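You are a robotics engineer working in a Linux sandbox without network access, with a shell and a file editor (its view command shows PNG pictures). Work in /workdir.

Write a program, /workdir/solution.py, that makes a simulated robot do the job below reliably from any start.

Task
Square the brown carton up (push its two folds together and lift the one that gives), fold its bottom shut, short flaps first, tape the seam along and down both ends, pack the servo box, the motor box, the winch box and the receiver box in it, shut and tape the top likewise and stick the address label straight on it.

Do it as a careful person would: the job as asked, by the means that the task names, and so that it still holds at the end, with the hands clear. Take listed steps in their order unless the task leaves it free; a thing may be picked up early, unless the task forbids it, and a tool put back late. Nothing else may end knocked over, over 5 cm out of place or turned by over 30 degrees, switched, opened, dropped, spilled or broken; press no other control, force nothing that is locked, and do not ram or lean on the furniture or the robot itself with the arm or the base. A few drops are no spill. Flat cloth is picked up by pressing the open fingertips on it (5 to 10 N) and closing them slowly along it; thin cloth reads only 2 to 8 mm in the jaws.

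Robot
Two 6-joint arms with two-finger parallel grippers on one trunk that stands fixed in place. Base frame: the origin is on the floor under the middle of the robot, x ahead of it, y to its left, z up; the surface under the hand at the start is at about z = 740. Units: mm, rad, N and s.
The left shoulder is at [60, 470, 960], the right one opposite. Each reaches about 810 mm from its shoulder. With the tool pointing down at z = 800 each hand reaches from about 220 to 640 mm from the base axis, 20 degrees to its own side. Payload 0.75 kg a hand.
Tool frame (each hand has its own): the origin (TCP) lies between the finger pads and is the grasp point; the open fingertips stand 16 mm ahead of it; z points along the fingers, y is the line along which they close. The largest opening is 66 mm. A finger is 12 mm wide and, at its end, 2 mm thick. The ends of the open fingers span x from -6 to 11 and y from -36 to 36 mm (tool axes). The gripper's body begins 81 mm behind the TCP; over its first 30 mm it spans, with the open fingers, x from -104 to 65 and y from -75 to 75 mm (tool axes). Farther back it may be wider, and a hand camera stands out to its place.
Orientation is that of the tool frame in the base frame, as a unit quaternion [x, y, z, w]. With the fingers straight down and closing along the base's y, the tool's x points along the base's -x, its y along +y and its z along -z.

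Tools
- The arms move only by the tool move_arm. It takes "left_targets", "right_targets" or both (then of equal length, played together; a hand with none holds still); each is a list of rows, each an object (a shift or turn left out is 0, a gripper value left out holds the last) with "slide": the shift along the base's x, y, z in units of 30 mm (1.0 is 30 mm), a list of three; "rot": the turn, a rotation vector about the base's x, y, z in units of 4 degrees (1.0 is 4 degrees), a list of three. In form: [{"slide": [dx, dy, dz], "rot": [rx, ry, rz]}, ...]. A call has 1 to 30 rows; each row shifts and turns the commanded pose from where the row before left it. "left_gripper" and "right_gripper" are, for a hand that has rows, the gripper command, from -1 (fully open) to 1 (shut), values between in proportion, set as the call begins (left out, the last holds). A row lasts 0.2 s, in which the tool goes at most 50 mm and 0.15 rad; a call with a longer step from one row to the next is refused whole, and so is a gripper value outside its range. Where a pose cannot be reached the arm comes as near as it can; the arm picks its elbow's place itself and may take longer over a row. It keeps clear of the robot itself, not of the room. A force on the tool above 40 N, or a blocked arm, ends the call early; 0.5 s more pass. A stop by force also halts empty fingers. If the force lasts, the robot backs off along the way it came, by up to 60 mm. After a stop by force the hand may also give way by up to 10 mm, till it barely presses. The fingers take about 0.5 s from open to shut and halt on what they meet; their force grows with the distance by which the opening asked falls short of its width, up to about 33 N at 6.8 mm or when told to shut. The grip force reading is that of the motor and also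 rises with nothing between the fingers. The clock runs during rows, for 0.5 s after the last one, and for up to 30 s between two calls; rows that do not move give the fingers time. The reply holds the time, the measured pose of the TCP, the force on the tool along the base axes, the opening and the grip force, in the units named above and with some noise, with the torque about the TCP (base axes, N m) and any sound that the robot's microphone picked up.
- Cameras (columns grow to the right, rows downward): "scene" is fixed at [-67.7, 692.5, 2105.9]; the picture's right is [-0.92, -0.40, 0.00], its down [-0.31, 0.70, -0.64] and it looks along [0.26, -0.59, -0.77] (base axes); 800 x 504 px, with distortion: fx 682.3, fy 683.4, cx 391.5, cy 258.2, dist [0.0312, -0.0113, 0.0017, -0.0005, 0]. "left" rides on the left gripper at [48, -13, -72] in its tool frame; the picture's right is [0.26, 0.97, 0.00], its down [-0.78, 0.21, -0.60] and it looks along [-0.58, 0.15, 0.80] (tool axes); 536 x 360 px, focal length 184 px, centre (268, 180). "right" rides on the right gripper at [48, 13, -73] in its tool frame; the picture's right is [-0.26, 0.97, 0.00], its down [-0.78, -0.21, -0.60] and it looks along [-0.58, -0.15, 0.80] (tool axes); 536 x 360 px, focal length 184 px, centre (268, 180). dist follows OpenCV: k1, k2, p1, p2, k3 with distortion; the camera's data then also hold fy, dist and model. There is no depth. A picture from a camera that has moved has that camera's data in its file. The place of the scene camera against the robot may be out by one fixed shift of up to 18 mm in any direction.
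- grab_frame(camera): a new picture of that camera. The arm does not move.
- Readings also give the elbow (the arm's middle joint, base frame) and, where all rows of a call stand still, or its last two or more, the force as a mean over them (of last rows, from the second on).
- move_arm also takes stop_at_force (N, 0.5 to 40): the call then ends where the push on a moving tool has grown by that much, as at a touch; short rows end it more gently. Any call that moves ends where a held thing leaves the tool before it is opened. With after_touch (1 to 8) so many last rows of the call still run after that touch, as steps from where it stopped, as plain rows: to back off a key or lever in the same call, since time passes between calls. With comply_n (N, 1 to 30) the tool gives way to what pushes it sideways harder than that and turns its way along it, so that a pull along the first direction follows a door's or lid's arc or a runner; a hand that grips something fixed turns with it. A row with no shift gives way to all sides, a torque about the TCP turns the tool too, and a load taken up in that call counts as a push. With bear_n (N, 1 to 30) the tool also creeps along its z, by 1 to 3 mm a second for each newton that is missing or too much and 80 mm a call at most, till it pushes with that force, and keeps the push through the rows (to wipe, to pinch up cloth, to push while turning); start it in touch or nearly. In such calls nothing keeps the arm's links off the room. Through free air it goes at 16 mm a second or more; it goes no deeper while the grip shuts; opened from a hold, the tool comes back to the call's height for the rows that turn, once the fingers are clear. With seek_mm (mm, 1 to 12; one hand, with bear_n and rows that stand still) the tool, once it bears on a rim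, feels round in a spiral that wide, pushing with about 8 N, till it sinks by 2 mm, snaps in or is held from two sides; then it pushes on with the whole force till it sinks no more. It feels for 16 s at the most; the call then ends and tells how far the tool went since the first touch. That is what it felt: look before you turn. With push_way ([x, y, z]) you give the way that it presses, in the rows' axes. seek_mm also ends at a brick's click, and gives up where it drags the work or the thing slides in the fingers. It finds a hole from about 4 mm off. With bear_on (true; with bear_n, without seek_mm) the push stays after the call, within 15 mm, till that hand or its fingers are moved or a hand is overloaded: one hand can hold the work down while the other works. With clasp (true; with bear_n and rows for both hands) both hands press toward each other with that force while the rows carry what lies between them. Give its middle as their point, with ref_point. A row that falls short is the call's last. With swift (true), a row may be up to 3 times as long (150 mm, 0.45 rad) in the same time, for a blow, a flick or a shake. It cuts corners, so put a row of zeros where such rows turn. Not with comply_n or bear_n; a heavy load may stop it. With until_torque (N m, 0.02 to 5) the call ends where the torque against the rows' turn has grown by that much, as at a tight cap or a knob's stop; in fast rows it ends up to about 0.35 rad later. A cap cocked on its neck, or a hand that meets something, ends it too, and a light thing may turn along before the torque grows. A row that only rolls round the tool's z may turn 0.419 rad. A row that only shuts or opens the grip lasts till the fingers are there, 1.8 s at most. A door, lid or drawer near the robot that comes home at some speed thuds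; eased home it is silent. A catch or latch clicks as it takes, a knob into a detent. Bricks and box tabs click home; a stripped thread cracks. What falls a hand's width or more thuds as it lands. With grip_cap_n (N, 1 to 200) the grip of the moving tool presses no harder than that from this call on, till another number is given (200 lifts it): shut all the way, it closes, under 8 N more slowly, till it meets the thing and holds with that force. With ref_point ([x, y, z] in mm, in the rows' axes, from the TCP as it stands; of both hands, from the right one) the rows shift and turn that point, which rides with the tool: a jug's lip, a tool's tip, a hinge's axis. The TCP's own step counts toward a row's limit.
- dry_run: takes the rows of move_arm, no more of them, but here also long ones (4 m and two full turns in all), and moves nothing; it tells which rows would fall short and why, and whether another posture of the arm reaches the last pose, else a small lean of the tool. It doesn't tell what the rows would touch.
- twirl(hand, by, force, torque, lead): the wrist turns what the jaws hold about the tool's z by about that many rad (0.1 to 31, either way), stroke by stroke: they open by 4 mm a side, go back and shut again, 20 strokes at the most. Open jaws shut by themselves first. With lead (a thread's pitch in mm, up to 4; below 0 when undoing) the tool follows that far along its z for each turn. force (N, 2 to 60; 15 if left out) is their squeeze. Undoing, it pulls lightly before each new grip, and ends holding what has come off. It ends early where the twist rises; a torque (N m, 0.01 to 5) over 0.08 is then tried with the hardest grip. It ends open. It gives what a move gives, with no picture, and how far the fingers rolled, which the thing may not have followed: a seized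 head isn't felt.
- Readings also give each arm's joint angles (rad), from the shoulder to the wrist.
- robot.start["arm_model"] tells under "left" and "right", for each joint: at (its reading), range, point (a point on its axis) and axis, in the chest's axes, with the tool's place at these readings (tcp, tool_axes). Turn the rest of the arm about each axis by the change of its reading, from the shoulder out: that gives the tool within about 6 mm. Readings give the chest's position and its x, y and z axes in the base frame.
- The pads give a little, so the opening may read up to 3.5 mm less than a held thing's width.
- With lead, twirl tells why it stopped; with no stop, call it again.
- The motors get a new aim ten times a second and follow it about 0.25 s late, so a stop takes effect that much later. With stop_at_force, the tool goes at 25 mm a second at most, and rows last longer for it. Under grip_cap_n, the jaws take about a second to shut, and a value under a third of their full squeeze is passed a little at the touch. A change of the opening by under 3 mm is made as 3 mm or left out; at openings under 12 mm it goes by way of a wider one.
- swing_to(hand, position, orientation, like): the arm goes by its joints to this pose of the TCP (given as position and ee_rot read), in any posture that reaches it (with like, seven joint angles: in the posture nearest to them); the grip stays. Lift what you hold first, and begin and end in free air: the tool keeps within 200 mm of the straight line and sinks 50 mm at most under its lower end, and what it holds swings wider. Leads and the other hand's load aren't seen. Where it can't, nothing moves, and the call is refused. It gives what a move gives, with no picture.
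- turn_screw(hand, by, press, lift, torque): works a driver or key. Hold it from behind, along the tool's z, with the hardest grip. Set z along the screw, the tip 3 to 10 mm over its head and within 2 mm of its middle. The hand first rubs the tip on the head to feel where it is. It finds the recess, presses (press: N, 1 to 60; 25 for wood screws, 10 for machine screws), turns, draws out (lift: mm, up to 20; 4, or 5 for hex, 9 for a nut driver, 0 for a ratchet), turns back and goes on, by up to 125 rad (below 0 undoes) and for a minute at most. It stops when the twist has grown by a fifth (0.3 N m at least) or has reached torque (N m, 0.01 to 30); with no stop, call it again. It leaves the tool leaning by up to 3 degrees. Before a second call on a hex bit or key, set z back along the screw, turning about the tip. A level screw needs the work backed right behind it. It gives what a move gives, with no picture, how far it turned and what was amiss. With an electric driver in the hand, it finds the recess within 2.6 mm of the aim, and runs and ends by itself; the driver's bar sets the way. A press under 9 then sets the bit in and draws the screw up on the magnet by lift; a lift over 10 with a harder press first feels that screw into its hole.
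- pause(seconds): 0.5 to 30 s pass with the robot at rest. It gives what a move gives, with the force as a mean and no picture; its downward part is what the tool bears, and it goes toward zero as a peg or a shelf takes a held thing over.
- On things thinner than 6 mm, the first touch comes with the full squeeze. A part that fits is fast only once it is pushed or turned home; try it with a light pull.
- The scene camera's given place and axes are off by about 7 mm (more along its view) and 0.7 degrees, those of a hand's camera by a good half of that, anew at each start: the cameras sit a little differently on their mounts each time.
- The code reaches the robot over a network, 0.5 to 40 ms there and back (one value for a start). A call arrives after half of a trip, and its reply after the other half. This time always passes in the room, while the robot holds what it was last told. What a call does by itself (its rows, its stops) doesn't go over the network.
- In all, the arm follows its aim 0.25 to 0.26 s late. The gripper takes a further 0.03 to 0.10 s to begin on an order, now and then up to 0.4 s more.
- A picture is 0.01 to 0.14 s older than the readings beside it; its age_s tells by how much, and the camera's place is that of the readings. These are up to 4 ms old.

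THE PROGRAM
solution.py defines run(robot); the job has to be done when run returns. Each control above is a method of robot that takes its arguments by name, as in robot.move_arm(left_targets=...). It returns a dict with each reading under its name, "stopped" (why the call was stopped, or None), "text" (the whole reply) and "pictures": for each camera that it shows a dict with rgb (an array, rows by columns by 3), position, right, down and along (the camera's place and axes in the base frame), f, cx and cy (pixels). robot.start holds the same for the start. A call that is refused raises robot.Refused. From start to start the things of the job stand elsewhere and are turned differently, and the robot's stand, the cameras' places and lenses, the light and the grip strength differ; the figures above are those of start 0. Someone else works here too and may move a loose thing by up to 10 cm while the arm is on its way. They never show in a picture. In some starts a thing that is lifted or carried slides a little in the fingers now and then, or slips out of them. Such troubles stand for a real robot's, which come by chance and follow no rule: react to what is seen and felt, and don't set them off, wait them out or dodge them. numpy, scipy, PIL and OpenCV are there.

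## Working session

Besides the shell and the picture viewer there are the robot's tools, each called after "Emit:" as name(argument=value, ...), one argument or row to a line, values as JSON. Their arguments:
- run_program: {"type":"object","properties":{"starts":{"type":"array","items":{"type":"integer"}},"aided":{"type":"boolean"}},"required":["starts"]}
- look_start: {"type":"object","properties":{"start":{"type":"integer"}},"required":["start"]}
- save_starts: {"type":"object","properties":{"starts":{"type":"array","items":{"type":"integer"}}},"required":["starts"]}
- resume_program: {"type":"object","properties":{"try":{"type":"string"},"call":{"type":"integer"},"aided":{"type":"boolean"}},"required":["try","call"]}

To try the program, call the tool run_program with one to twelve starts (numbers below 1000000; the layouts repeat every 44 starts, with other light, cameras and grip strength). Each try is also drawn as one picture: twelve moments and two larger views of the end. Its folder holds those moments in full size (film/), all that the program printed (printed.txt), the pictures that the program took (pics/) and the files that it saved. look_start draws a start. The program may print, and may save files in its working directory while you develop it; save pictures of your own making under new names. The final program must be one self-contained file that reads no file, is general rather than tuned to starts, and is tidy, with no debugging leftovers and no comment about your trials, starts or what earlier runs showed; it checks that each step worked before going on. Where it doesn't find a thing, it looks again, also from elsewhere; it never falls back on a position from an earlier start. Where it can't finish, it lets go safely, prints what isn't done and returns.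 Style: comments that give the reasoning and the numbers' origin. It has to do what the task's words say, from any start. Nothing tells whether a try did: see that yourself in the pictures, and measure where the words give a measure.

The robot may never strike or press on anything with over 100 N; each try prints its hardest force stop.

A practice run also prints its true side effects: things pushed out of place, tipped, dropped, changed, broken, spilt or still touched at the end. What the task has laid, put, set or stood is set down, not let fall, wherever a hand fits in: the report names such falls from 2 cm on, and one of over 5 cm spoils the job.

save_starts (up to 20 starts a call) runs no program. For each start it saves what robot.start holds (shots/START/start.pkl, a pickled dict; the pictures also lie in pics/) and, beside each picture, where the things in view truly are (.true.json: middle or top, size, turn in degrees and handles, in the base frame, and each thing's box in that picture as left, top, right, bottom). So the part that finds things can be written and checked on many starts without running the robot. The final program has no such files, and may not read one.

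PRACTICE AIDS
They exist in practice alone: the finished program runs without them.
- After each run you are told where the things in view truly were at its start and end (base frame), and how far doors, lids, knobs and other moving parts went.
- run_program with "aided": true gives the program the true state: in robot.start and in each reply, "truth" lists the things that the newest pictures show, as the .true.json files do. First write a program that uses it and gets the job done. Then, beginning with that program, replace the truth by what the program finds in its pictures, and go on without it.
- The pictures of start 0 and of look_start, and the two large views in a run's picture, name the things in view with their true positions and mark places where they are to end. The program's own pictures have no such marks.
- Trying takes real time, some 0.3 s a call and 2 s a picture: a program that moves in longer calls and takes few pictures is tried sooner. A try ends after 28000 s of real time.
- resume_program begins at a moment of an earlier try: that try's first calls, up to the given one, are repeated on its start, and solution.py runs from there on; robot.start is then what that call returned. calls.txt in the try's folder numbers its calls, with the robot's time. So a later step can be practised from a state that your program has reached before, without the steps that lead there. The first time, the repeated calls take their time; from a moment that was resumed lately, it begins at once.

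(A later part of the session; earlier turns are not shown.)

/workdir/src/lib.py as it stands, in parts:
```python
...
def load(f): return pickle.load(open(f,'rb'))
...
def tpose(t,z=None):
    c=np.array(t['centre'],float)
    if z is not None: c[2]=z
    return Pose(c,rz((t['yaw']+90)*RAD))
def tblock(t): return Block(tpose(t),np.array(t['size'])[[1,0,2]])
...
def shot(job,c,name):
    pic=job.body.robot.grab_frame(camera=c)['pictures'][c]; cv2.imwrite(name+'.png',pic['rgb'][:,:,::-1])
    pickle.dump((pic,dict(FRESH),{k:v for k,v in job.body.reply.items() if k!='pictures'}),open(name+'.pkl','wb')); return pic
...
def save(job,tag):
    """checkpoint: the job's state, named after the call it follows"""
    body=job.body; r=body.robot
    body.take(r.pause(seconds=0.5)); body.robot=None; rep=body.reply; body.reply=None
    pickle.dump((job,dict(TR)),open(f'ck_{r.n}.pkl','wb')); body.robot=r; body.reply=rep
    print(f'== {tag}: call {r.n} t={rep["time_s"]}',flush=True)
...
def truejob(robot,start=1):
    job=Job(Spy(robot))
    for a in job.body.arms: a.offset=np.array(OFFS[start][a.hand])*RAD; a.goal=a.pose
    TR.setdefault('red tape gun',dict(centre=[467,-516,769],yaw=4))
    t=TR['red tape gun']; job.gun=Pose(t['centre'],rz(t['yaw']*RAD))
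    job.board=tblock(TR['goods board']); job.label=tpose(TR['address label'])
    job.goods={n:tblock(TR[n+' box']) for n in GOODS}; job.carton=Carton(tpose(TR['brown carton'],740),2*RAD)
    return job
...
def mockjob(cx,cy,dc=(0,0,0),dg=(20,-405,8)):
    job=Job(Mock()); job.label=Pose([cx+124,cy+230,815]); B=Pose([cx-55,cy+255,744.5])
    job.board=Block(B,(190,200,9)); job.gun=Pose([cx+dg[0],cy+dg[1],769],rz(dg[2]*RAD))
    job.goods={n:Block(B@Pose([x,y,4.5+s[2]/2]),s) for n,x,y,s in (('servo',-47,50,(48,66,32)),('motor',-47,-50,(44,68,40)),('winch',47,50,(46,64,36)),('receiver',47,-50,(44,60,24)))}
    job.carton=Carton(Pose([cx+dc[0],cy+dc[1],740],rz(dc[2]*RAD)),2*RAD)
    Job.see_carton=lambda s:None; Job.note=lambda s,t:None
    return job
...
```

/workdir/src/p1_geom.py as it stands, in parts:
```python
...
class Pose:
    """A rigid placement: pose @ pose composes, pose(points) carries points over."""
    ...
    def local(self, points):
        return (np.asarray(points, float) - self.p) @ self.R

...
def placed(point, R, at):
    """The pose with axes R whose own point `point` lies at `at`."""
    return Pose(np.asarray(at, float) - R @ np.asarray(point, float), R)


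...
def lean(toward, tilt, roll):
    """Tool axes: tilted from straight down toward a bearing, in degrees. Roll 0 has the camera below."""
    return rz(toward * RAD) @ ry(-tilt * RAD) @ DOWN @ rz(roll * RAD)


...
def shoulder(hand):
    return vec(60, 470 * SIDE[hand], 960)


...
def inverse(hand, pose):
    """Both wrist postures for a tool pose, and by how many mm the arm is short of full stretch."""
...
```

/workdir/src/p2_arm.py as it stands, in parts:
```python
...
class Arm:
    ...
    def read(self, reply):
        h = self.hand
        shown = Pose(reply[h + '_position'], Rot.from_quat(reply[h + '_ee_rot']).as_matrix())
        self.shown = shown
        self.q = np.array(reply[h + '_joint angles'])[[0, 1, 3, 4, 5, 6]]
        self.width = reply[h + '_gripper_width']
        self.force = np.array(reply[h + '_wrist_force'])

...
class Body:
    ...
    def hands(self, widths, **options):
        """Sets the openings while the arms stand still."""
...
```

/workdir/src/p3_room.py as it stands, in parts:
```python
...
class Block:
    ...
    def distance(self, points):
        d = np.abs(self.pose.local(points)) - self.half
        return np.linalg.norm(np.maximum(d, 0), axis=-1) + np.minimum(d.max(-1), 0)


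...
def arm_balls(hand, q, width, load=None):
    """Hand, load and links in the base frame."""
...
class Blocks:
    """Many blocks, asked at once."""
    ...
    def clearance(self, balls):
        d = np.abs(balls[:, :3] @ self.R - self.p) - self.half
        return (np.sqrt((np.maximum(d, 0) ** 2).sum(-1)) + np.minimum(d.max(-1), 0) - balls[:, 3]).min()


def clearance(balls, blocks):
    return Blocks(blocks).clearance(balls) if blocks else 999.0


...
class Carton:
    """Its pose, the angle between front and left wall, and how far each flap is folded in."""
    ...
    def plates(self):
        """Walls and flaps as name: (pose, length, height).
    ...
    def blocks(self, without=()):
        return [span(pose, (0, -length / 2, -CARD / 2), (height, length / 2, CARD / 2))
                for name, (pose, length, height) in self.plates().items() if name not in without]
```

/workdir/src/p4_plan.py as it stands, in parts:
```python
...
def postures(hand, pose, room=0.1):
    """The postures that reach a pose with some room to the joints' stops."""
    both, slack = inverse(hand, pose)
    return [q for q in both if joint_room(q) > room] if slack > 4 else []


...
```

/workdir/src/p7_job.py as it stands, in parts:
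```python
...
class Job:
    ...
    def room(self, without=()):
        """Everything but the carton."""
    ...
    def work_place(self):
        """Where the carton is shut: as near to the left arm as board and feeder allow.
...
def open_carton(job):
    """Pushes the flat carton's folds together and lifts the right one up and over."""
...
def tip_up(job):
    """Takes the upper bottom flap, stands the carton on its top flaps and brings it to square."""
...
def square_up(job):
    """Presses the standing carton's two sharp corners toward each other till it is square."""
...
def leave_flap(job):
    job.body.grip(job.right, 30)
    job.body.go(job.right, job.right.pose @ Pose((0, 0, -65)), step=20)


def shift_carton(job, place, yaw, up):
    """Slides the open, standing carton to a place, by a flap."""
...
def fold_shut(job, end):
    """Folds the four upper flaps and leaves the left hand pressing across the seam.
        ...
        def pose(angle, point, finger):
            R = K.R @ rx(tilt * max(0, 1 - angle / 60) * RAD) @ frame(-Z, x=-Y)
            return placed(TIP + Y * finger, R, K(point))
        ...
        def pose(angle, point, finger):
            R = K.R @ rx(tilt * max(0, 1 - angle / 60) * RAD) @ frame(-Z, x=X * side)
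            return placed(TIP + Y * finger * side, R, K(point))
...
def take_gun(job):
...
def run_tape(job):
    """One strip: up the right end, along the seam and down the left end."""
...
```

```bash
cd /workdir; cat src/lib.py k3.py; cat mont.py zoom.py
```

```text
# development loader and harness: all parts in one namespace
import glob as _g, os as _o, pickle, time, sys, re as _re, copy as _copy
for _f in sorted(_g.glob('/workdir/src/p[0-9]*.py')):
    exec(compile(open(_f).read(), _f, 'exec'), globals())
np.set_printoptions(precision=1, suppress=True, linewidth=170)
OFFS={1:{'right':[-0.83,1.17,-1.28,1.17,2.34,-2.11],'left':[-1.23,-0.33,-0.03,2.79,0.33,0.36]},
      5:{'right':[-0.73,-1.26,1.22,2.45,-1.4,1.3],'left':[0.54,0.81,-0.94,-2.27,0.45,-0.82]}}
def load(f): return pickle.load(open(f,'rb'))
TR={}; FRESH={}
class Spy:
    """counts calls, keeps the truth, prints odd lines"""
    def __init__(s,robot,n=0): s.r=robot; s.n=n; s.start=robot.start; s.Refused=robot.Refused; s.see(robot.start)
    def see(s,r):
        FRESH.clear(); FRESH.update({t['name']:t for t in r.get('truth',[])}); TR.update(FRESH)
    def __getattr__(s,k):
        def f(**a):
            s.n+=1; r=getattr(s.r,k)(**a); s.see(r)
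            if k!='grab_frame':
                for l in r.get('text','').split('\n'):
                    if l.strip() and not l.startswith(('left','right','chest','time_s','stops so far')): print(f'   >>{s.n}',l[:200],flush=True)
            return r
        return f
def tfit(T):
    W={n.split()[2]:t for n,t in T.items() if n.endswith('wall')}
    th=[t['now'] if w!='back' else 180-t['now'] for w,t in W.items()]
    th=(th[0] if th else TR['brown carton left wall']['now'])*RAD
    folds={(w,e):TR.get(f'brown carton {w} {e} flap',{'now':0})['now']*RAD for w in WALLS for e in ('top','bottom')}
    pl=Carton(Pose(),th,folds).plates(); A=[];B=[]
    for n,t in T.items():
        k=n.split()[2:]
        if n=='brown carton': key='front'
        elif n.endswith('wall'): key=k[0]
        elif n.endswith('flap'): key=(k[0],k[1])
        else: continue
        p,l,h=pl[key]; A.append(p([h/2,0,0])); B.append(t['centre'])
    A=np.array(A);B=np.array(B,float)
    if th<10*RAD: return Carton(tpose(TR['brown carton'],740),th,folds)
    R=Rot.align_vectors(B-B.mean(0),A-A.mean(0))[0].as_matrix()
    return Carton(Pose(B.mean(0)-R@A.mean(0),R),th,folds)
def tpose(t,z=None):
    c=np.array(t['centre'],float)
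    if z is not None: c[2]=z
    return Pose(c,rz((t['yaw']+90)*RAD))
def tblock(t): return Block(tpose(t),np.array(t['size'])[[1,0,2]])
def tall(job):
    T={}
    for c in ('scene','right','left'):
        job.body.robot.grab_frame(camera=c); T.update(FRESH)
        if sum(n.endswith('flap') for n in T)>=7: break
    return T
def cs(c): return f"C{c.middle.round().astype(int).tolist()} yaw {c.yaw/RAD:.0f} x{c.pose.R[:,0].round(2).tolist()} W{c.shear/RAD:.0f} "+' '.join(f'{k[0][0]}{k[1][0]}={v/RAD:.0f}' for k,v in c.folds.items() if abs(v)>1.5*RAD)
def true_carton(job):
    job.carton=tfit(tall(job)); print('  see',cs(job.carton),flush=True)
def note(job,tag):
    s=f'  {job.body.robot.n} {tag}'
    if job.gun_held:
        job.body.robot.grab_frame(camera='scene'); t=FRESH.get('red tape gun')
        if t:
            K=job.carton.rim; c=K.local(t['centre']); d=c-K.local(t['handles'][0])
            gx=unit(ry(np.arctan2(16.7,93))@d); gy=np.cross(-Y,gx)
            s+=f" roller {(c+141.5*gx-50.5*gy).round()} beta {np.arctan2(-gx[2],gx[0])/RAD:.0f} F{job.right.force.round()}"
        if sum(n.endswith('flap') for n in FRESH)>=3: s+=' '+cs(tfit(FRESH))
    print(s,flush=True)
Job.note=note
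def unlean(R):
    z=R[:,2]; az=np.arctan2(z[1],z[0])/RAD; t=np.arccos(np.clip(-z[2],-1,1))/RAD; M=lean(az,t,0).T@R
    return round(az),round(t),round(np.arctan2(M[1,0],M[0,0])/RAD)
_choose=choose
def choose(body,arm,*a,**k):
    t=time.time(); r=_choose(body,arm,*a,**k)
    print('  ',arm.hand,'room',round(r[2]),unlean(r[0][0].R),'slack',round(min(inverse(arm.hand,p)[1] for p in r[0])),'q5',round(r[1][4],1),f'{time.time()-t:.1f}s',flush=True); return r
def shot(job,c,name):
    pic=job.body.robot.grab_frame(camera=c)['pictures'][c]; cv2.imwrite(name+'.png',pic['rgb'][:,:,::-1])
    pickle.dump((pic,dict(FRESH),{k:v for k,v in job.body.reply.items() if k!='pictures'}),open(name+'.pkl','wb')); return pic
def campose(pic): return Pose(pic['position'],np.column_stack([pic['right'],pic['down'],pic['along']]))
def rectify(pic,cam,plane,x0,x1,y0,y1,s=3,step=20):
    u,v=np.meshgrid(np.arange(x0,x1,1/s),np.arange(y1,y0,-1/s))
    P=cam.local(plane(np.stack([u,v,0*u],-1)))
    z=np.where(P[...,2]>1,P[...,2],1e-3)
    m=cv2.remap(np.ascontiguousarray(pic['rgb'][:,:,::-1]),(pic['f']*P[...,0]/z+pic['cx']).astype('f4'),(pic['f']*P[...,1]/z+pic['cy']).astype('f4'),cv2.INTER_CUBIC)
    o=m.copy()
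    for x in range(int(np.ceil(x0/step))*step,int(x1),step): cv2.line(o,(int((x-x0)*s),0),(int((x-x0)*s),9999),(0,255,0),1); cv2.putText(m,str(x),(int((x-x0)*s),12),0,.4,(0,255,255))
    for y in range(int(np.ceil(y0/step))*step,int(y1),step): cv2.line(o,(0,int((y1-y)*s)),(9999,int((y1-y)*s)),(0,255,0),1); cv2.putText(m,str(y),(0,int((y1-y)*s)),0,.4,(0,255,255))
    return cv2.addWeighted(m,.8,o,.2,0)
def save(job,tag):
    """checkpoint: the job's state, named after the call it follows"""
    body=job.body; r=body.robot
    body.take(r.pause(seconds=0.5)); body.robot=None; rep=body.reply; body.reply=None
    pickle.dump((job,dict(TR)),open(f'ck_{r.n}.pkl','wb')); body.robot=r; body.reply=rep
    print(f'== {tag}: call {r.n} t={rep["time_s"]}',flush=True)
def restore(robot,run,n):
    job,T=load(_g.glob(f'/workdir/runs/{run}_*/ck_{n}.pkl')[0]); TR.update(T)
    job.body.robot=Spy(robot,n); job.body.take(robot.start); return job
GOODS=('servo','motor','winch','receiver')
def truejob(robot,start=1):
    job=Job(Spy(robot))
    for a in job.body.arms: a.offset=np.array(OFFS[start][a.hand])*RAD; a.goal=a.pose
    TR.setdefault('red tape gun',dict(centre=[467,-516,769],yaw=4))
    t=TR['red tape gun']; job.gun=Pose(t['centre'],rz(t['yaw']*RAD))
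    job.board=tblock(TR['goods board']); job.label=tpose(TR['address label'])
    job.goods={n:tblock(TR[n+' box']) for n in GOODS}; job.carton=Carton(tpose(TR['brown carton'],740),2*RAD)
    return job
class Mock:
    """kinematic stand-in: perfect tracking, no physics"""
    class Refused(Exception): pass
    def __init__(s,q=None):
        s.q={'left':vec(0.981,0.712,0.579,0,1.866,0.977),'right':vec(0.206,0.126,1.677,0,1.349,0.202)}
        LEAD[:]=0; s.q.update(q or {}); s.w={'left':66.,'right':66.}; s.t=0; s.n=0; s.start=s.reply(); s.shut=0
    def reply(s):
        r={'time_s':round(s.t,1),'stopped':None,'text':'','pictures':{}}
        for h in SIDE:
            P=forward(h,s.q[h]); r[h+'_position']=P.p; r[h+'_ee_rot']=Rot.from_matrix(P.R).as_quat()
            r[h+'_joint angles']=np.insert(s.q[h],2,0); r[h+'_gripper_width']=s.w[h]; r[h+'_wrist_force']=np.zeros(3)
        return r
    def move_arm(s,**k):
        s.n+=1
        for h in SIDE:
            rows=k.get(h+'_targets') or []
            P=forward(h,s.q[h])
            for row in rows:
                P=Pose(P.p+30*np.array(row.get('slide',[0,0,0])),turn(4*RAD*np.array(row.get('rot',[0,0,0]),float))@P.R)
                s.q[h]=follow(h,P,s.q[h])
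                if joint_room(s.q[h])<0 or inverse(h,P)[1]<0: print('  MOCK: out of reach',h,P.p,s.q[h].round(2))
            if h+'_gripper' in k: s.w[h]=max(s.shut if h=='right' else 0,(1-k[h+'_gripper'])*33)
        s.t+=.5+.2*max(len(k.get(h+'_targets') or []) for h in SIDE)
        return s.reply()
    def pause(s,seconds): s.t+=seconds; return s.reply()
def mockjob(cx,cy,dc=(0,0,0),dg=(20,-405,8)):
    job=Job(Mock()); job.label=Pose([cx+124,cy+230,815]); B=Pose([cx-55,cy+255,744.5])
    job.board=Block(B,(190,200,9)); job.gun=Pose([cx+dg[0],cy+dg[1],769],rz(dg[2]*RAD))
    job.goods={n:Block(B@Pose([x,y,4.5+s[2]/2]),s) for n,x,y,s in (('servo',-47,50,(48,66,32)),('motor',-47,-50,(44,68,40)),('winch',47,50,(46,64,36)),('receiver',47,-50,(44,60,24)))}
    job.carton=Carton(Pose([cx+dc[0],cy+dc[1],740],rz(dc[2]*RAD)),2*RAD)
    Job.see_carton=lambda s:None; Job.note=lambda s,t:None
    return job
def why(hand,q,width,blocks,minr=6,load=None):
    B=arm_balls(hand,q,width,load); B=B[B[:,3]>minr]; out=[]
    for i,k in enumerate(blocks):
        d=k.distance(B[:,:3])-B[:,3]; j=d.argmin(); out.append((round(d[j]),i,forward(hand,q).local(B[j,:3]).round().tolist()))
    return sorted(out,key=lambda o:o[0])[:2]
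import sys; sys.path.insert(0,'/workdir/src'); from lib import *
import traceback
LAY=[(395,-148,(0,0,0),(72,-368,4)),(405,-234,(-55,-36,-5),(20,-405,8)),(495,-198,(-30,-17,11),(34,-392,10)),(395,-48,(0,0,0),(23,-360,12)),(495,-48,(-58,-41,4),(20,-405,8))]
for i in map(int,sys.argv[1]):
    job=mockjob(*LAY[i]); m=job.body.robot; print('LAYOUT',LAY[i],job.work_place())
    try:
        print('open'); open_carton(job); job.carton.shear=47*RAD
        print('tip'); tip_up(job); W=job.work_place(); W[1]=min(W[1],job.board.pose.p[1]-290); job.carton=Carton.standing(W,10*RAD,'bottom',60*RAD)
        job.body.grip(job.right,30); leave_flap(job)
        print('square'); square_up(job); job.carton=Carton.standing(W,10*RAD,'bottom')
        print('shift'); W=job.work_place(); shift_carton(job,W,WORK_YAW,'bottom'); job.carton=Carton.standing(W,WORK_YAW,'bottom')
        print('fold'); fold_shut(job,'bottom'); m.shut=22
        print('gun'); take_gun(job); run_tape(job)
        print('calls',m.n,'t',round(m.t))
    except Trouble as e: print('TROUBLE',e,traceback.extract_tb(e.__traceback__)[1].line)
import sys,cv2,numpy as np
# usage: mont.py out cols scale files...
out,cols,sc=sys.argv[1],int(sys.argv[2]),float(sys.argv[3])
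ims=[]
for f in sys.argv[4:]:
    crop=None;rot=False
    if f.endswith('@r'): f=f[:-2];rot=True
    if ':' in f: f,c=f.split(':'); crop=[int(x) for x in c.split(',')]
    m=cv2.imread(f)
    if crop: m=m[crop[1]:crop[3],crop[0]:crop[2]]
    if rot: m=m[::-1,::-1]
    m=cv2.resize(m,None,fx=sc,fy=sc,interpolation=cv2.INTER_CUBIC if sc>1 else cv2.INTER_AREA)
    cv2.putText(m,f.split('/')[-1][:-4],(4,14),0,0.5,(0,255,255),1)
    ims.append(m)
H=max(m.shape[0] for m in ims);W=max(m.shape[1] for m in ims)
rows=(len(ims)+cols-1)//cols
O=np.zeros((rows*H,cols*W,3),np.uint8)
for i,m in enumerate(ims): O[(i//cols)*H:(i//cols)*H+m.shape[0],(i%cols)*W:(i%cols)*W+m.shape[1]]=m
cv2.imwrite(out,O)
import sys,cv2,numpy as np
x0,y0,x1,y1,s=map(float,sys.argv[1].split(',')); o=[]
for f in sys.argv[2:]:
    m=cv2.imread(f)[int(y0):int(y1),int(x0):int(x1)].astype(float)
    m=np.clip((m/255)**.6*290,0,255).astype('u1'); o.append(cv2.resize(m,None,fx=s,fy=s,interpolation=cv2.INTER_CUBIC))
cv2.imwrite('/workdir/v/a.png',np.hstack(o))
```

View /workdir/start0/pics/000_scene.png

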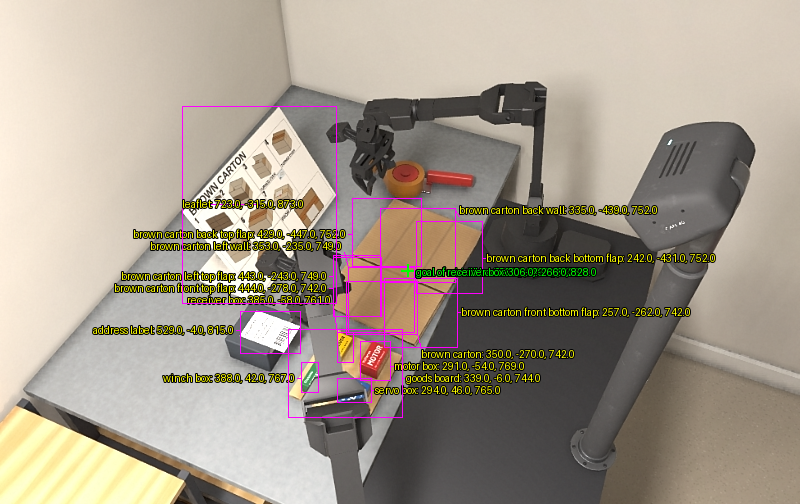

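```bash
cd /workdir; cat > solution.py <<'E'
import sys; sys.path.insert(0,'/workdir/src'); from lib import *
import traceback
Job.see_carton=true_carton
def run(robot):
    job=truejob(robot)
    try:
        open_carton(job); job.see_carton(); save(job,'opened')
        tip_up(job); leave_flap(job); job.see_carton(); save(job,'tipped')
        square_up(job); job.see_carton(); save(job,'squared')
        shift_carton(job,job.work_place(),WORK_YAW,'bottom'); job.see_carton(); save(job,'shifted')
        fold_shut(job,'bottom'); job.see_carton(); save(job,'folded')
        take_gun(job); save(job,'gun')
        run_tape(job); save(job,'taped'); shot(job,'scene','end')
    except Trouble as e: print('TROUBLE',e,[f.line for f in traceback.extract_tb(e.__traceback__)[:3]])
E
```

```text
(no output)
```

Emit:
run_program(
  starts=[1],
  aided=true,
)

```text
start 1: the program ran to its end; ended at 43 s after 22 calls; force stops 1, the hardest at 46 N; side effects: post carton right is still touched; picture: runs/053_start1/film.png
truly, at the start (base frame, mm): brown carton middle [395.0, -148.0, 742.0], turned -90.0 degrees; servo box middle [289.0, 159.0, 765.0], turned -96.0 degrees; brown carton inside top [350.0, -148.0, 828.0], turned -90.0 degrees; motor box middle [279.0, 59.0, 769.0], turned -96.0 degrees; winch box middle [382.0, 149.0, 767.0], turned -96.0 degrees; receiver box middle [372.0, 50.0, 761.0], turned -96.0 degrees; address label middle [519.0, 82.0, 815.0], turned -90.0 degrees; goods board middle [331.0, 104.0, 744.0], turned -96.0 degrees; brown carton back wall middle [395.0, -318.0, 752.0], turned to 178.0 degrees (shut 90.0, open 0.0); brown carton back bottom flap middle [301.0, -318.0, 752.0], turned to 0.0 degrees (shut 90.0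, open 0.0); brown carton left wall middle [395.0, -113.0, 749.0], turned to 2.0 degrees (shut 90.0, open 0.0); brown carton front bottom flap middle [301.0, -148.0, 742.0], turned to 0.0 degrees (shut 90.0, open 0.0); brown carton left bottom flap middle [305.0, -113.0, 749.0], turned to 0.0 degrees (shut 90.0, open 0.0); brown carton right wall middle [395.0, -353.0, 745.0], turned to 2.0 degrees (shut 90.0, open 0.0); brown carton right bottom flap middle [305.0, -353.0, 745.0], turned to -0.0 degrees (shut 90.0, open 0.0); brown carton back top flap middle [489.0, -318.0, 752.0], turned to 0.0 degrees (shut 90.0, open 0.0)
truly, at the end (base frame, mm): brown carton middle [393.0, -185.0, 742.0], turned -90.0 degrees; servo box middle [284.0, 164.0, 765.0], turned -95.0 degrees; brown carton inside top [349.0, -185.0, 829.0], turned -90.0 degrees; motor box middle [276.0, 65.0, 769.0], turned -95.0 degrees; winch box middle [378.0, 157.0, 767.0], turned -95.0 degrees; receiver box middle [340.0, 55.0, 761.0], turned -95.0 degrees; address label middle [519.0, 82.0, 815.0], turned -90.0 degrees; brown carton back wall middle [394.0, -213.0, 913.0], turned to 99.4 degrees (shut 90.0, open 0.0); brown carton right wall middle [394.0, -321.0, 827.0], turned to 80.6 degrees (shut 90.0, open 0.0); brown carton back top flap middle [487.0, -213.0, 913.0], turned to 0.0 degrees (shut 90.0, open 0.0); brown carton right top flap middle [483.0, -321.0, 827.0], turned to -0.0 degrees (shut 90.0, open 0.0); brown carton back bottom flap middle [300.0, -213.0, 913.0], turned to 0.0 degrees (shut 90.0, open 0.0); brown carton right bottom flap middle [304.0, -321.0, 827.0], turned to -0.0 degrees (shut 90.0, open 0.0); brown carton left wall middle [393.0, -77.0, 828.0], turned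 to 80.6 degrees (shut 90.0, open 0.0); goods board middle [327.0, 111.0, 744.0], turned -95.0 degrees; brown carton left bottom flap middle [303.0, -77.0, 828.0], turned to 0.0 degrees (shut 90.0, open 0.0)
truly, parts that move: brown carton back wall turns from 90 (shut) to 0 (open) degrees: 178 at the start, 92.7 to 178 on the way, 99.4 at the end; brown carton back bottom flap turns from 90 (shut) to 0 (open) degrees: 0 at the start, 0 to 0 on the way, 0 at the end; brown carton left wall turns from 90 (shut) to 0 (open) degrees: 2 at the start, 2 to 87.3 on the way, 80.6 at the end; brown carton front bottom flap turns from 90 (shut) to 0 (open) degrees: 0 at the start, 0 to 0 on the way, 0 at the end; brown carton left bottom flap turns from 90 (shut) to 0 (open) degrees: 0 at the start, 0 to 0 on the way, 0 at the end; brown carton right wall turns from 90 (shut) to 0 (open) degrees: 2 at the start, 2 to 87.3 on the way, 80.6 at the end; brown carton right bottom flap turns from 90 (shut) to 0 (open) degrees: -0 at the start, -0 to -0 on the way, -0 at the end; brown carton back top flap turns from 90 (shut) to 0 (open) degrees: 0 at the start, 0 to 0 on the way, 0 at the end
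   left room 13 (-75, 15, 180) slack 64 q5 0.9 0.1s
   right room 15 (90, 10, 90) slack 151 q5 0.7 0.1s
   left room 13 (-60, 15, -90) slack 54 q5 0.9 0.1s
   right room 15 (90, 10, 90) slack 136 q5 0.7 0.1s
   left room 13 (-90, 15, 180) slack 69 q5 0.9 0.1s
   right room 15 (147, 18, 146) slack 125 q5 1.0 0.1s
   left room 14 (-60, 15, -90) slack 44 q5 1.0 0.1s
   right room 12 (52, 25, 55) slack 190 q5 0.5 0.1s
   left room 14 (-90, 15, 180) slack 78 q5 0.9 0.1s
   right room 15 (147, 18, 146) slack 137 q5 0.9 0.1s
   >>22 stopped in row 4 (right hand): the force on the tool passed its limit at 46 N (the readings are from after the stop); the commanded pose is now the measured one
TROUBLE the right hand was stopped ["open_carton(job); job.see_carton(); save(job,'opened')", 'body.push(right, path[14:], step=9)', "raise Trouble('the %s hand was stopped' % arm.hand)"]
```

View /workdir/runs/053_start1/film.png

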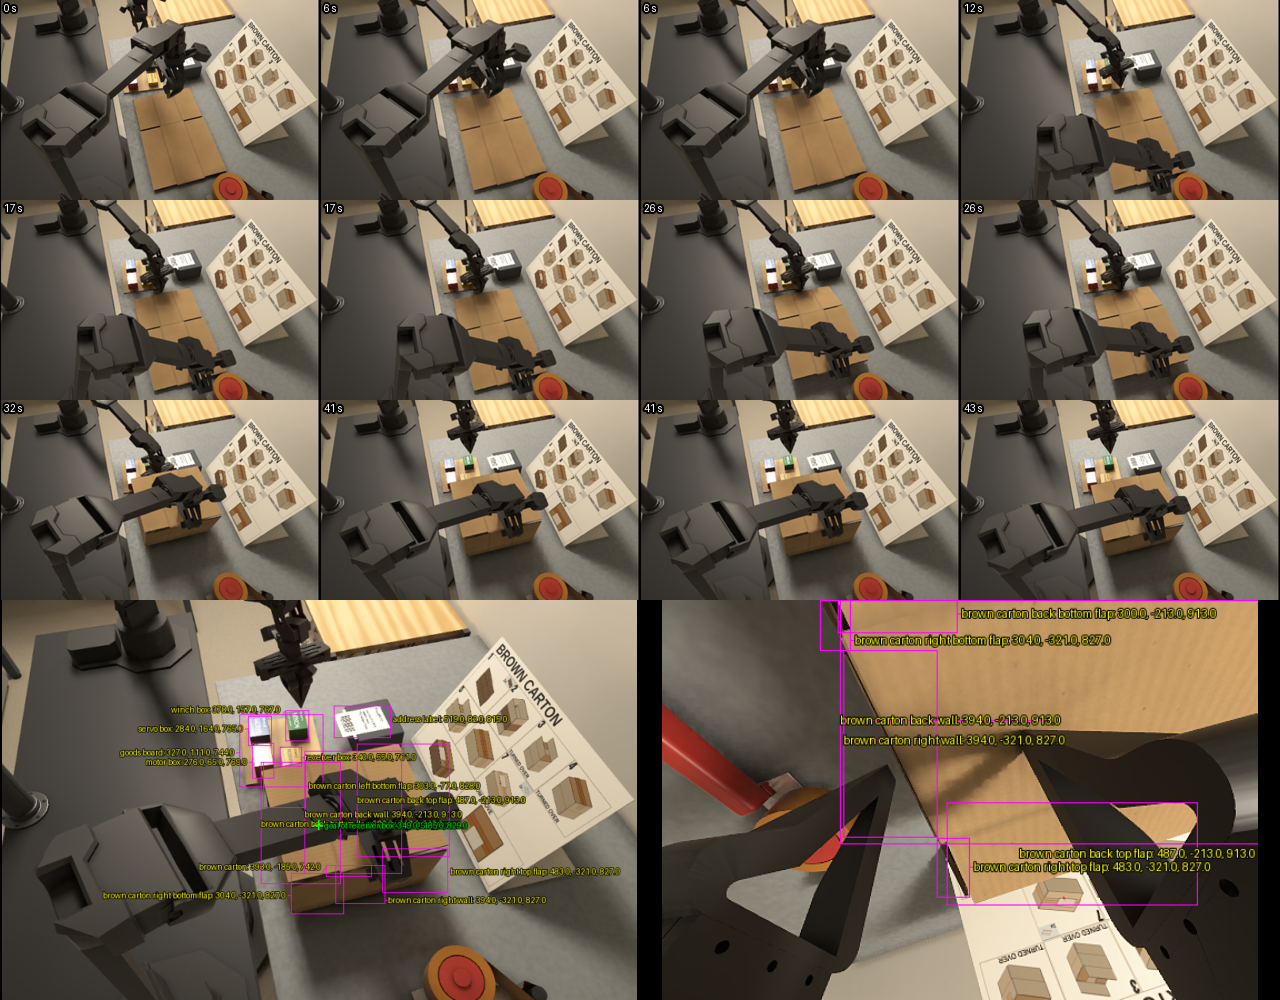

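```bash
cd /workdir; cat runs/053_start1/calls.txt | cut -c1-150; ls runs/053_start1/film; ls old old/src_052
```

```text
1 1.5 s move_arm
2 6.0 s move_arm
3 6.9 s move_arm
4 7.6 s move_arm
5 8.3 s move_arm
6 10.9 s move_arm
7 11.7 s move_arm
8 12.4 s move_arm
9 13.2 s move_arm
10 13.9 s move_arm
11 15.2 s move_arm
12 16.0 s move_arm
13 16.7 s move_arm
14 17.4 s move_arm
15 18.2 s move_arm
16 19.3 s move_arm
17 20.1 s move_arm
18 26.0 s move_arm
19 32.1 s move_arm
20 34.8 s move_arm
21 41.3 s move_arm
22 42.6 s move_arm
00_0s.png
01_6s.png
02_6s.png
03_12s.png
04_17s.png
05_17s.png
06_26s.png
07_26s.png
08_32s.png
09_41s.png
10_41s.png
11_43s.png
old:
close1.py
close2.py
sol_a.py
sol_b.py
sq2.py
src_052
tab.py
tab2.py
tape1.py

old/src_052:
__pycache__
base0.py
dev.py
kin.py
lib.py
p1_geom.py
p2_arm.py
p3_room.py
p4_plan.py
vis0.py
```

```bash
cd /workdir; ls runs/027_start1 runs/053_start1 | head -30; ls shots/0 shots/0/pics; python3 - <<'E'
import json,glob
t=json.load(open(glob.glob('shots/3/pics/*scene.true.json')[0])); print(str(t)[:900])
E
```

```text
runs/027_start1:
calls.txt
film
film.png
pics
printed.txt
solution.py

runs/053_start1:
calls.txt
film
film.png
pics
printed.txt
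solution.py
shots/0:
pics
start.pkl

shots/0/pics:
000_left.json
000_left.png
000_left.true.json
000_right.json
000_right.png
000_right.true.json
000_scene.json
000_scene.png
000_scene.true.json
{'time_s': 0.0, 'things': [{'name': 'brown carton', 'centre': [362.0, -75.0, 742.0], 'size': [240.0, 101.0, 4.0], 'yaw': -97.0, 'tilt': 0, 'foot_top_z': [740.0, 743.0]}, {'name': 'servo box', 'centre': [284.0, 243.0, 765.0], 'size': [66.0, 48.0, 32.0], 'yaw': -85.0, 'tilt': 0, 'foot_top_z': [749.0, 781.0]}, {'name': 'brown carton inside', 'top': [318.0, -70.0, 828.0], 'size': [228.0, 158.0], 'yaw': -97.0}, {'name': 'motor box', 'centre': [293.0, 143.0, 769.0], 'size': [68.0, 44.0, 40.0], 'yaw': -85.0, 'tilt': 0, 'foot_top_z': [749.0, 789.0], 'box': [320, 212, 346, 246]}, {'name': 'winch box', 'centre': [377.0, 252.0, 767.0], 'size': [64.0, 46.0, 36.0], 'yaw': -85.0, 'tilt': 0, 'foot_top_z': [749.0, 785.0], 'box': [349, 189, 365, 203]}, {'name': 'receiver box', 'centre': [386.0, 152.0, 761.0], 'size': [60.0, 44.0, 24.0], 'yaw': -85.0, 'tilt': 0, 'foot_top_z': [749.0, 773.0], 'box': [358, 
```

```bash
cd /workdir; cat old/sol_b.py | head -70; cat old/tab2.py
```

```text
import sys; sys.path.insert(0,'/workdir/src')
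from lib import *
for f in ('close1','sq2','tape1'): exec(open(f'/workdir/{f}.py').read())
def run(robot):
    b=devbody(robot); L,Rt=b.left,b.right
    st=tstate(b); K=rim(st,'bottom'); RM=room(gun=False)+carton_blocks(*st)
    GH=gunfit(b)
    g=lambda *a: gunat(K,GH,*a)
    enter(b,Rt,[g(130,165,-75),g(130,135,-75),g(130,130,14),g(95,60,14),g(95,-150,14),g(50,-150,0),g(50,-136,-70)],RM); print(Rt.joints); GH=gunfit(b)
    b.go(Rt,g(130,150,-75),step=15,within=2); rollsay(b,K,'free')
    b.go(Rt,g(130,118,-75),step=5,press=[Rt]); rollsay(b,K,'in')
    b.go(Rt,g(130,118,-45),step=4,press=[Rt]); rollsay(b,K,'up')
    b.go(Rt,g(130,118,-15),step=4,press=[Rt]); rollsay(b,K,'up')
    b.go(Rt,g(130,124,8),g(110,118,12),g(97,100,7),step=4,press=[Rt]); rollsay(b,K,'over')
    b.go(Rt,g(95,0,7),step=8,press=[Rt]); flaps(b,'top',[Rt]); rollsay(b,K,'top')
    b.go(L,L.pose.shifted(Z*30),L.pose.shifted(Z*80+Y*200+X*60),step=25)
    b.go(Rt,g(95,-110,7),step=8,press=[Rt]); flaps(b,'top',[Rt]); rollsay(b,K,'top')
    b.go(Rt,g(90,-135,7),g(80,-150,4),step=5,press=[Rt]); flaps(b,'edge',[Rt]); rollsay(b,K,'edge')
    b.go(Rt,g(50,-150,-5),step=10,press=[Rt]); flaps(b,'turn',[Rt]); rollsay(b,K,'turn'); shot(b,'scene','t1',True)
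import json,pickle,glob,sys
seen=set()
for i in range(20):
    for c in ['scene','left','right']:
        for t in json.load(open(f'shots/{i}/pics/000_{c}.true.json'))['things']:
            if t['name'] in ('red tape gun','label feeder','brown carton right wall','brown carton right bottom flap','brown carton left bottom flap') : print(i,c,t)
for i in [1,16,18]:
  T={}
  for c in ['scene','left','right']:
        for t in json.load(open(f'shots/{i}/pics/000_{c}.true.json'))['things']: T[t['name']]=t
  if i==18:
    for t in T.values(): t.pop('box',0);print(t)
```

```bash
cd /workdir; cat runs/027_start1/solution.py | head -50; cat > lay.py <<'E'
import json,glob,sys
sys.path.insert(0,'/workdir/src'); from lib import *
def truth(i):
    T={}
    for c in ['scene','left','right']:
        for t in json.load(open(f'/workdir/shots/{i}/pics/000_{c}.true.json'))['things']: T[t['name']]=t
    return T
def layjob(i):
    T=truth(i); lab=T['address label']['centre']; job=mockjob(lab[0]-124,lab[1]-230)
    job.label=tpose(T['address label']); job.carton=Carton(tpose(T['brown carton'],740),2*RAD)
    if 'goods board' in T: job.board=tblock(T['goods board'])
    for n in GOODS:
        if n+' box' in T: job.goods[n]=tblock(T[n+' box'])
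    if 'red tape gun' in T: t=T['red tape gun']; job.gun=Pose(t['centre'],rz(t['yaw']*RAD))
    return job,T
if __name__=='__main__':
  for i in range(20):
    job,T=layjob(i); C=job.carton.pose; B=job.board
    fold=C(np.array([[x,120,4] for x in np.linspace(-135,135,28)]))
    print(i,C.p[:2].round(),round(C.yaw/RAD),'board',C.local(B.pose.p)[:2].round(),round(B.pose.yaw/RAD),'gap',B.distance(fold).min().round(),'feeder',C.local(job.label.p)[:2].round(),'gun',C.local(job.gun.p)[:2].round() if 'red tape gun' in T else None,'dist',np.linalg.norm(C([0,125,0])[:2]-shoulder('left')[:2]).round())
E
python3 lay.py
```

```text
import sys; sys.path.insert(0,'/workdir/src')
from lib import *
def run(robot):
    b=devbody(robot); L,Rt=b.left,b.right
    st=tstate(b); show('0',st); RM=room(); C,th,f=st
    b.go(L,L.pose.shifted([-30,60,60]))
    h=170*np.sin(th); yc=-85*np.cos(th)
    b.grip(Rt,60)
    W=vec(345,-130,740); psi=-70*RAD
    def cart(al,ps,P): return placed((135.5,yc,0),rz(ps)@ry(al*RAD),P)
    P0=C([135.5,yc,0]); P1=W-rz(psi)@vec(h/2,0,0); Pm=W-vec(h/2,0,0)
    cs=[cart(a,C.yaw*(1-t),P0+t*(Pm-P0)) for a,t in ((25,0.05),(35,.3),(50,.75),(65,1),(78,1),(90,1))]
    cs+=[cart(90,psi*t,W-rz(psi*t)@vec(h/2,0,0)+Z*3) for t in (.33,.67,1)]
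    opts=[]
    for az in (0,15,30,45):
        for roll in (90,270):
            G=Pose([-60,0,0],lean(az,90,roll)); K=Pose([-50.5,yc,h+2])
            g=C@K@Pose(R=ry(27*RAD))@G
            opts.append([(g@Pose([0,0,-50])).shifted(-Z*14),g.shifted(-Z*14),g]+[c@K@G for c in cs])
    path=begin(b,Rt,opts,RM,carton_blocks(*st)); say(b,Rt)
    b.go(Rt,path[1],step=10,within=2); say(b,Rt); b.go(Rt,path[2],step=4,grips={Rt:0},rest=2); print('w',Rt.width); flaps(b,'grip',[Rt])
    b.go(Rt,*path[3:5],step=12); show('35',tstate(b))
    b.go(Rt,*path[5:7],step=12); show('65',tstate(b))
    b.go(Rt,*path[7:9],step=12); show('90',tstate(b))
    b.go(Rt,*path[9:],step=15); show('yaw',tstate(b))
    b.go(Rt,path[-1].shifted(-Z*3),within=2)
    b.grip(Rt,40); b.go(Rt,Rt.pose.shifted(-Rt.pose.R[:,2]*80)); st=tstate(b); show('free',st)
0 [ 350. -270.] -5 board [-34. 262.] -2 gap 37.0 feeder [155. 281.] gun None dist 685.0
1 [ 395. -148.] 0 board [-64. 252.] -6 gap 23.0 feeder [124. 230.] gun None dist 596.0
2 [ 435. -172.] 2 board [-35. 286.] 5 gap 62.0 feeder [150. 262.] gun None dist 636.0
3 [362. -75.] -7 board [-60. 268.] 5 gap 30.0 feeder [124. 290.] gun None dist 527.0
4 [ 363. -127.] 1 board [-24. 283.] -5 gap 54.0 feeder [165. 268.] gun None dist 560.0
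5 [ 395. -198.] 0 board [-55. 255.] 0 gap 35.0 feeder [124. 230.] gun None dist 638.0
6 [437. -89.] 4 board [ 11. 303.] -4 gap 71.0 feeder [200. 258.] gun None dist 569.0
7 [ 442. -161.] -3 board [-25. 266.] -1 gap 43.0 feeder [175. 257.] gun None dist 638.0
8 [ 459. -171.] -5 board [-58. 283.] 3 gap 51.0 feeder [137. 266.] gun None dist 659.0Traceback (most recent call last):
  File "/workdir/lay.py", line 18, in <module>
    job,T=layjob(i); C=job.carton.pose; B=job.board
          ~~~~~~^^^
  File "/workdir/lay.py", line 10, in layjob
    job.label=tpose(T['address label']); job.carton=Carton(tpose(T['brown carton'],740),2*RAD)
                                                                 ~^^^^^^^^^^^^^^^^
KeyError: 'brown carton'
```

```bash
cd /workdir; python3 - <<'E'
s=open('lay.py').read()
s=s.replace("job.carton=Carton(tpose(T['brown carton'],740),2*RAD)","""C=None
    if 'brown carton' in T: C=tpose(T['brown carton'],740)
    else:
        t=T['brown carton inside']; C=Pose(t['top'],rz((t['yaw']+90)*RAD))@Pose((44.5,0,-88))
    job.carton=Carton(C,2*RAD)""")
open('lay.py','w').write(s)
E
python3 lay.py | tail -11
cat > k4.py <<'E'
from lay import *
for i in range(20):
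    job,T=layjob(i); C=job.carton.pose; job.body.hands({job.left:0})
    up=Blocks([b for n,b in zip(job.carton.plates(),Carton(C,82*RAD).blocks()) ]); RM=Blocks(job.room()); res=[]
    for x in (0,20,-20,36,-36):
      for az in (-45,-60,-75,-90,-105):
        for t in (15,20,25,30,35,40,50):
          for r in range(0,360,30):
            P=placed(TIP,C.R@lean(az,t,r),C([x,125,1])); qs=postures('left',P)
            if not qs or inverse('left',P)[1]<15: continue
            B=arm_balls('left',qs[0],0); res.append((min(up.clearance(B[B[:,3]>8]),RM.clearance(B[B[:,3]>4])),x,az,t,r,round(inverse('left',P)[1])))
    res.sort(reverse=True); print(i,[(round(r[0]),)+r[1:] for r in res[:3]])
E
python3 k4.py
```

```text
9 [ 444. -148.] 0 board [-54. 255.] 0 gap 35.0 feeder [124. 230.] gun None dist 625.0
10 [ 374. -205.] -6 board [-63. 261.] -3 gap 37.0 feeder [127. 265.] gun None dist 640.0
11 [ 462. -116.] 5 board [ -4. 283.] 3 gap 60.0 feeder [192. 265.] gun None dist 605.0
12 [ 417. -164.] 1 board [-29. 275.] 3 gap 51.0 feeder [156. 243.] gun None dist 620.0
13 [ 481. -128.] 4 board [-24. 283.] 9 gap 56.0 feeder [156. 250.] gun None dist 628.0
14 [419. -85.] 9 board [  1. 300.] 0 gap 66.0 feeder [193. 243.] gun None dist 549.0
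15 [ 408. -183.] -8 board [-74. 283.] 2 gap 50.0 feeder [125. 305.] gun None dist 643.0
16 [395. -48.] 0 board [-66. 245.] -4 gap 19.0 feeder [124. 230.] gun None dist 516.0
17 [ 465. -215.] 11 board [ 22. 275.] -3 gap 35.0 feeder [198. 213.] gun None dist 679.0
18 [ 495. -148.] 0 board [-55. 255.] 0 gap 35.0 feeder [124. 230.] gun [  20. -405.] dist 657.0
19 [ 448. -236.] 1 board [ -3. 293.] 0 gap 72.0 feeder [176. 265.] gun [  75. -355.] dist 697.0
0 [(7, -20, -75, 30, 150, 36), (7, 0, -75, 35, 120, 39), (7, -20, -90, 35, 120, 35)]
1 [(5, 36, -75, 35, 30, 99), (4, 36, -75, 35, 300, 98), (4, 36, -60, 35, 150, 111)]
2 [(14, 0, -105, 35, 150, 44), (13, -20, -105, 35, 150, 57), (11, 36, -75, 35, 210, 62)]
3 [(14, 0, -105, 35, 150, 130), (12, 36, -105, 35, 60, 100), (12, 20, -90, 35, 180, 142)]
4 [(11, 36, -75, 35, 180, 141), (11, 36, -75, 35, 210, 140), (11, -20, -105, 35, 180, 135)]
5 [(6, -36, -75, 30, 210, 90), (5, -36, -105, 30, 180, 59), (5, -36, -60, 35, 150, 109)]
6 [(14, 20, -105, 35, 150, 89), (13, 36, -105, 35, 150, 77), (12, 20, -75, 35, 120, 136)]
7 [(10, 0, -75, 35, 120, 77), (9, 0, -90, 30, 180, 46), (9, 20, -90, 30, 180, 31)]
8 [(12, 20, -75, 35, 210, 36), (11, -36, -90, 35, 180, 57), (10, -20, -90, 35, 180, 45)]
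9 [(6, -36, -75, 30, 210, 102), (6, -36, -105, 30, 180, 65), (5, -36, -75, 30, 150, 103)]
10 [(9, 0, -90, 30, 180, 49), (9, -36, -90, 30, 180, 73), (9, -20, -90, 30, 180, 62)]
11 [(14, 20, -105, 35, 150, 57), (14, 36, -105, 35, 150, 45), (12, 20, -90, 35, 180, 83)]
12 [(9, 20, -90, 30, 180, 59), (9, -20, -90, 30, 180, 85), (9, 0, -90, 30, 180, 72)]
13 [(13, 0, -105, 35, 150, 46), (12, 0, -75, 35, 120, 91), (10, 0, -90, 35, 180, 71)]
14 [(14, 20, -105, 40, 210, 129), (14, 20, -105, 35, 150, 124), (13, 36, -90, 35, 210, 137)]
15 [(16, 20, -90, 40, 120, 40), (14, -36, -105, 35, 150, 48), (14, 20, -75, 35, 210, 53)]
16 [(4, 36, -75, 35, 30, 168), (3, 36, -90, 40, 270, 151), (3, 36, -90, 30, 270, 135)]
17 [(11, 0, -90, 35, 120, 38), (10, 20, -75, 35, 120, 40), (10, -36, -45, 50, 270, 81)]
18 [(6, -36, -75, 30, 210, 68), (5, -36, -60, 35, 150, 93), (4, -36, -75, 30, 150, 69)]
19 [(8, -36, -75, 35, 150, 46), (7, -36, -75, 30, 150, 32), (7, -36, -60, 35, 240, 50)]
```

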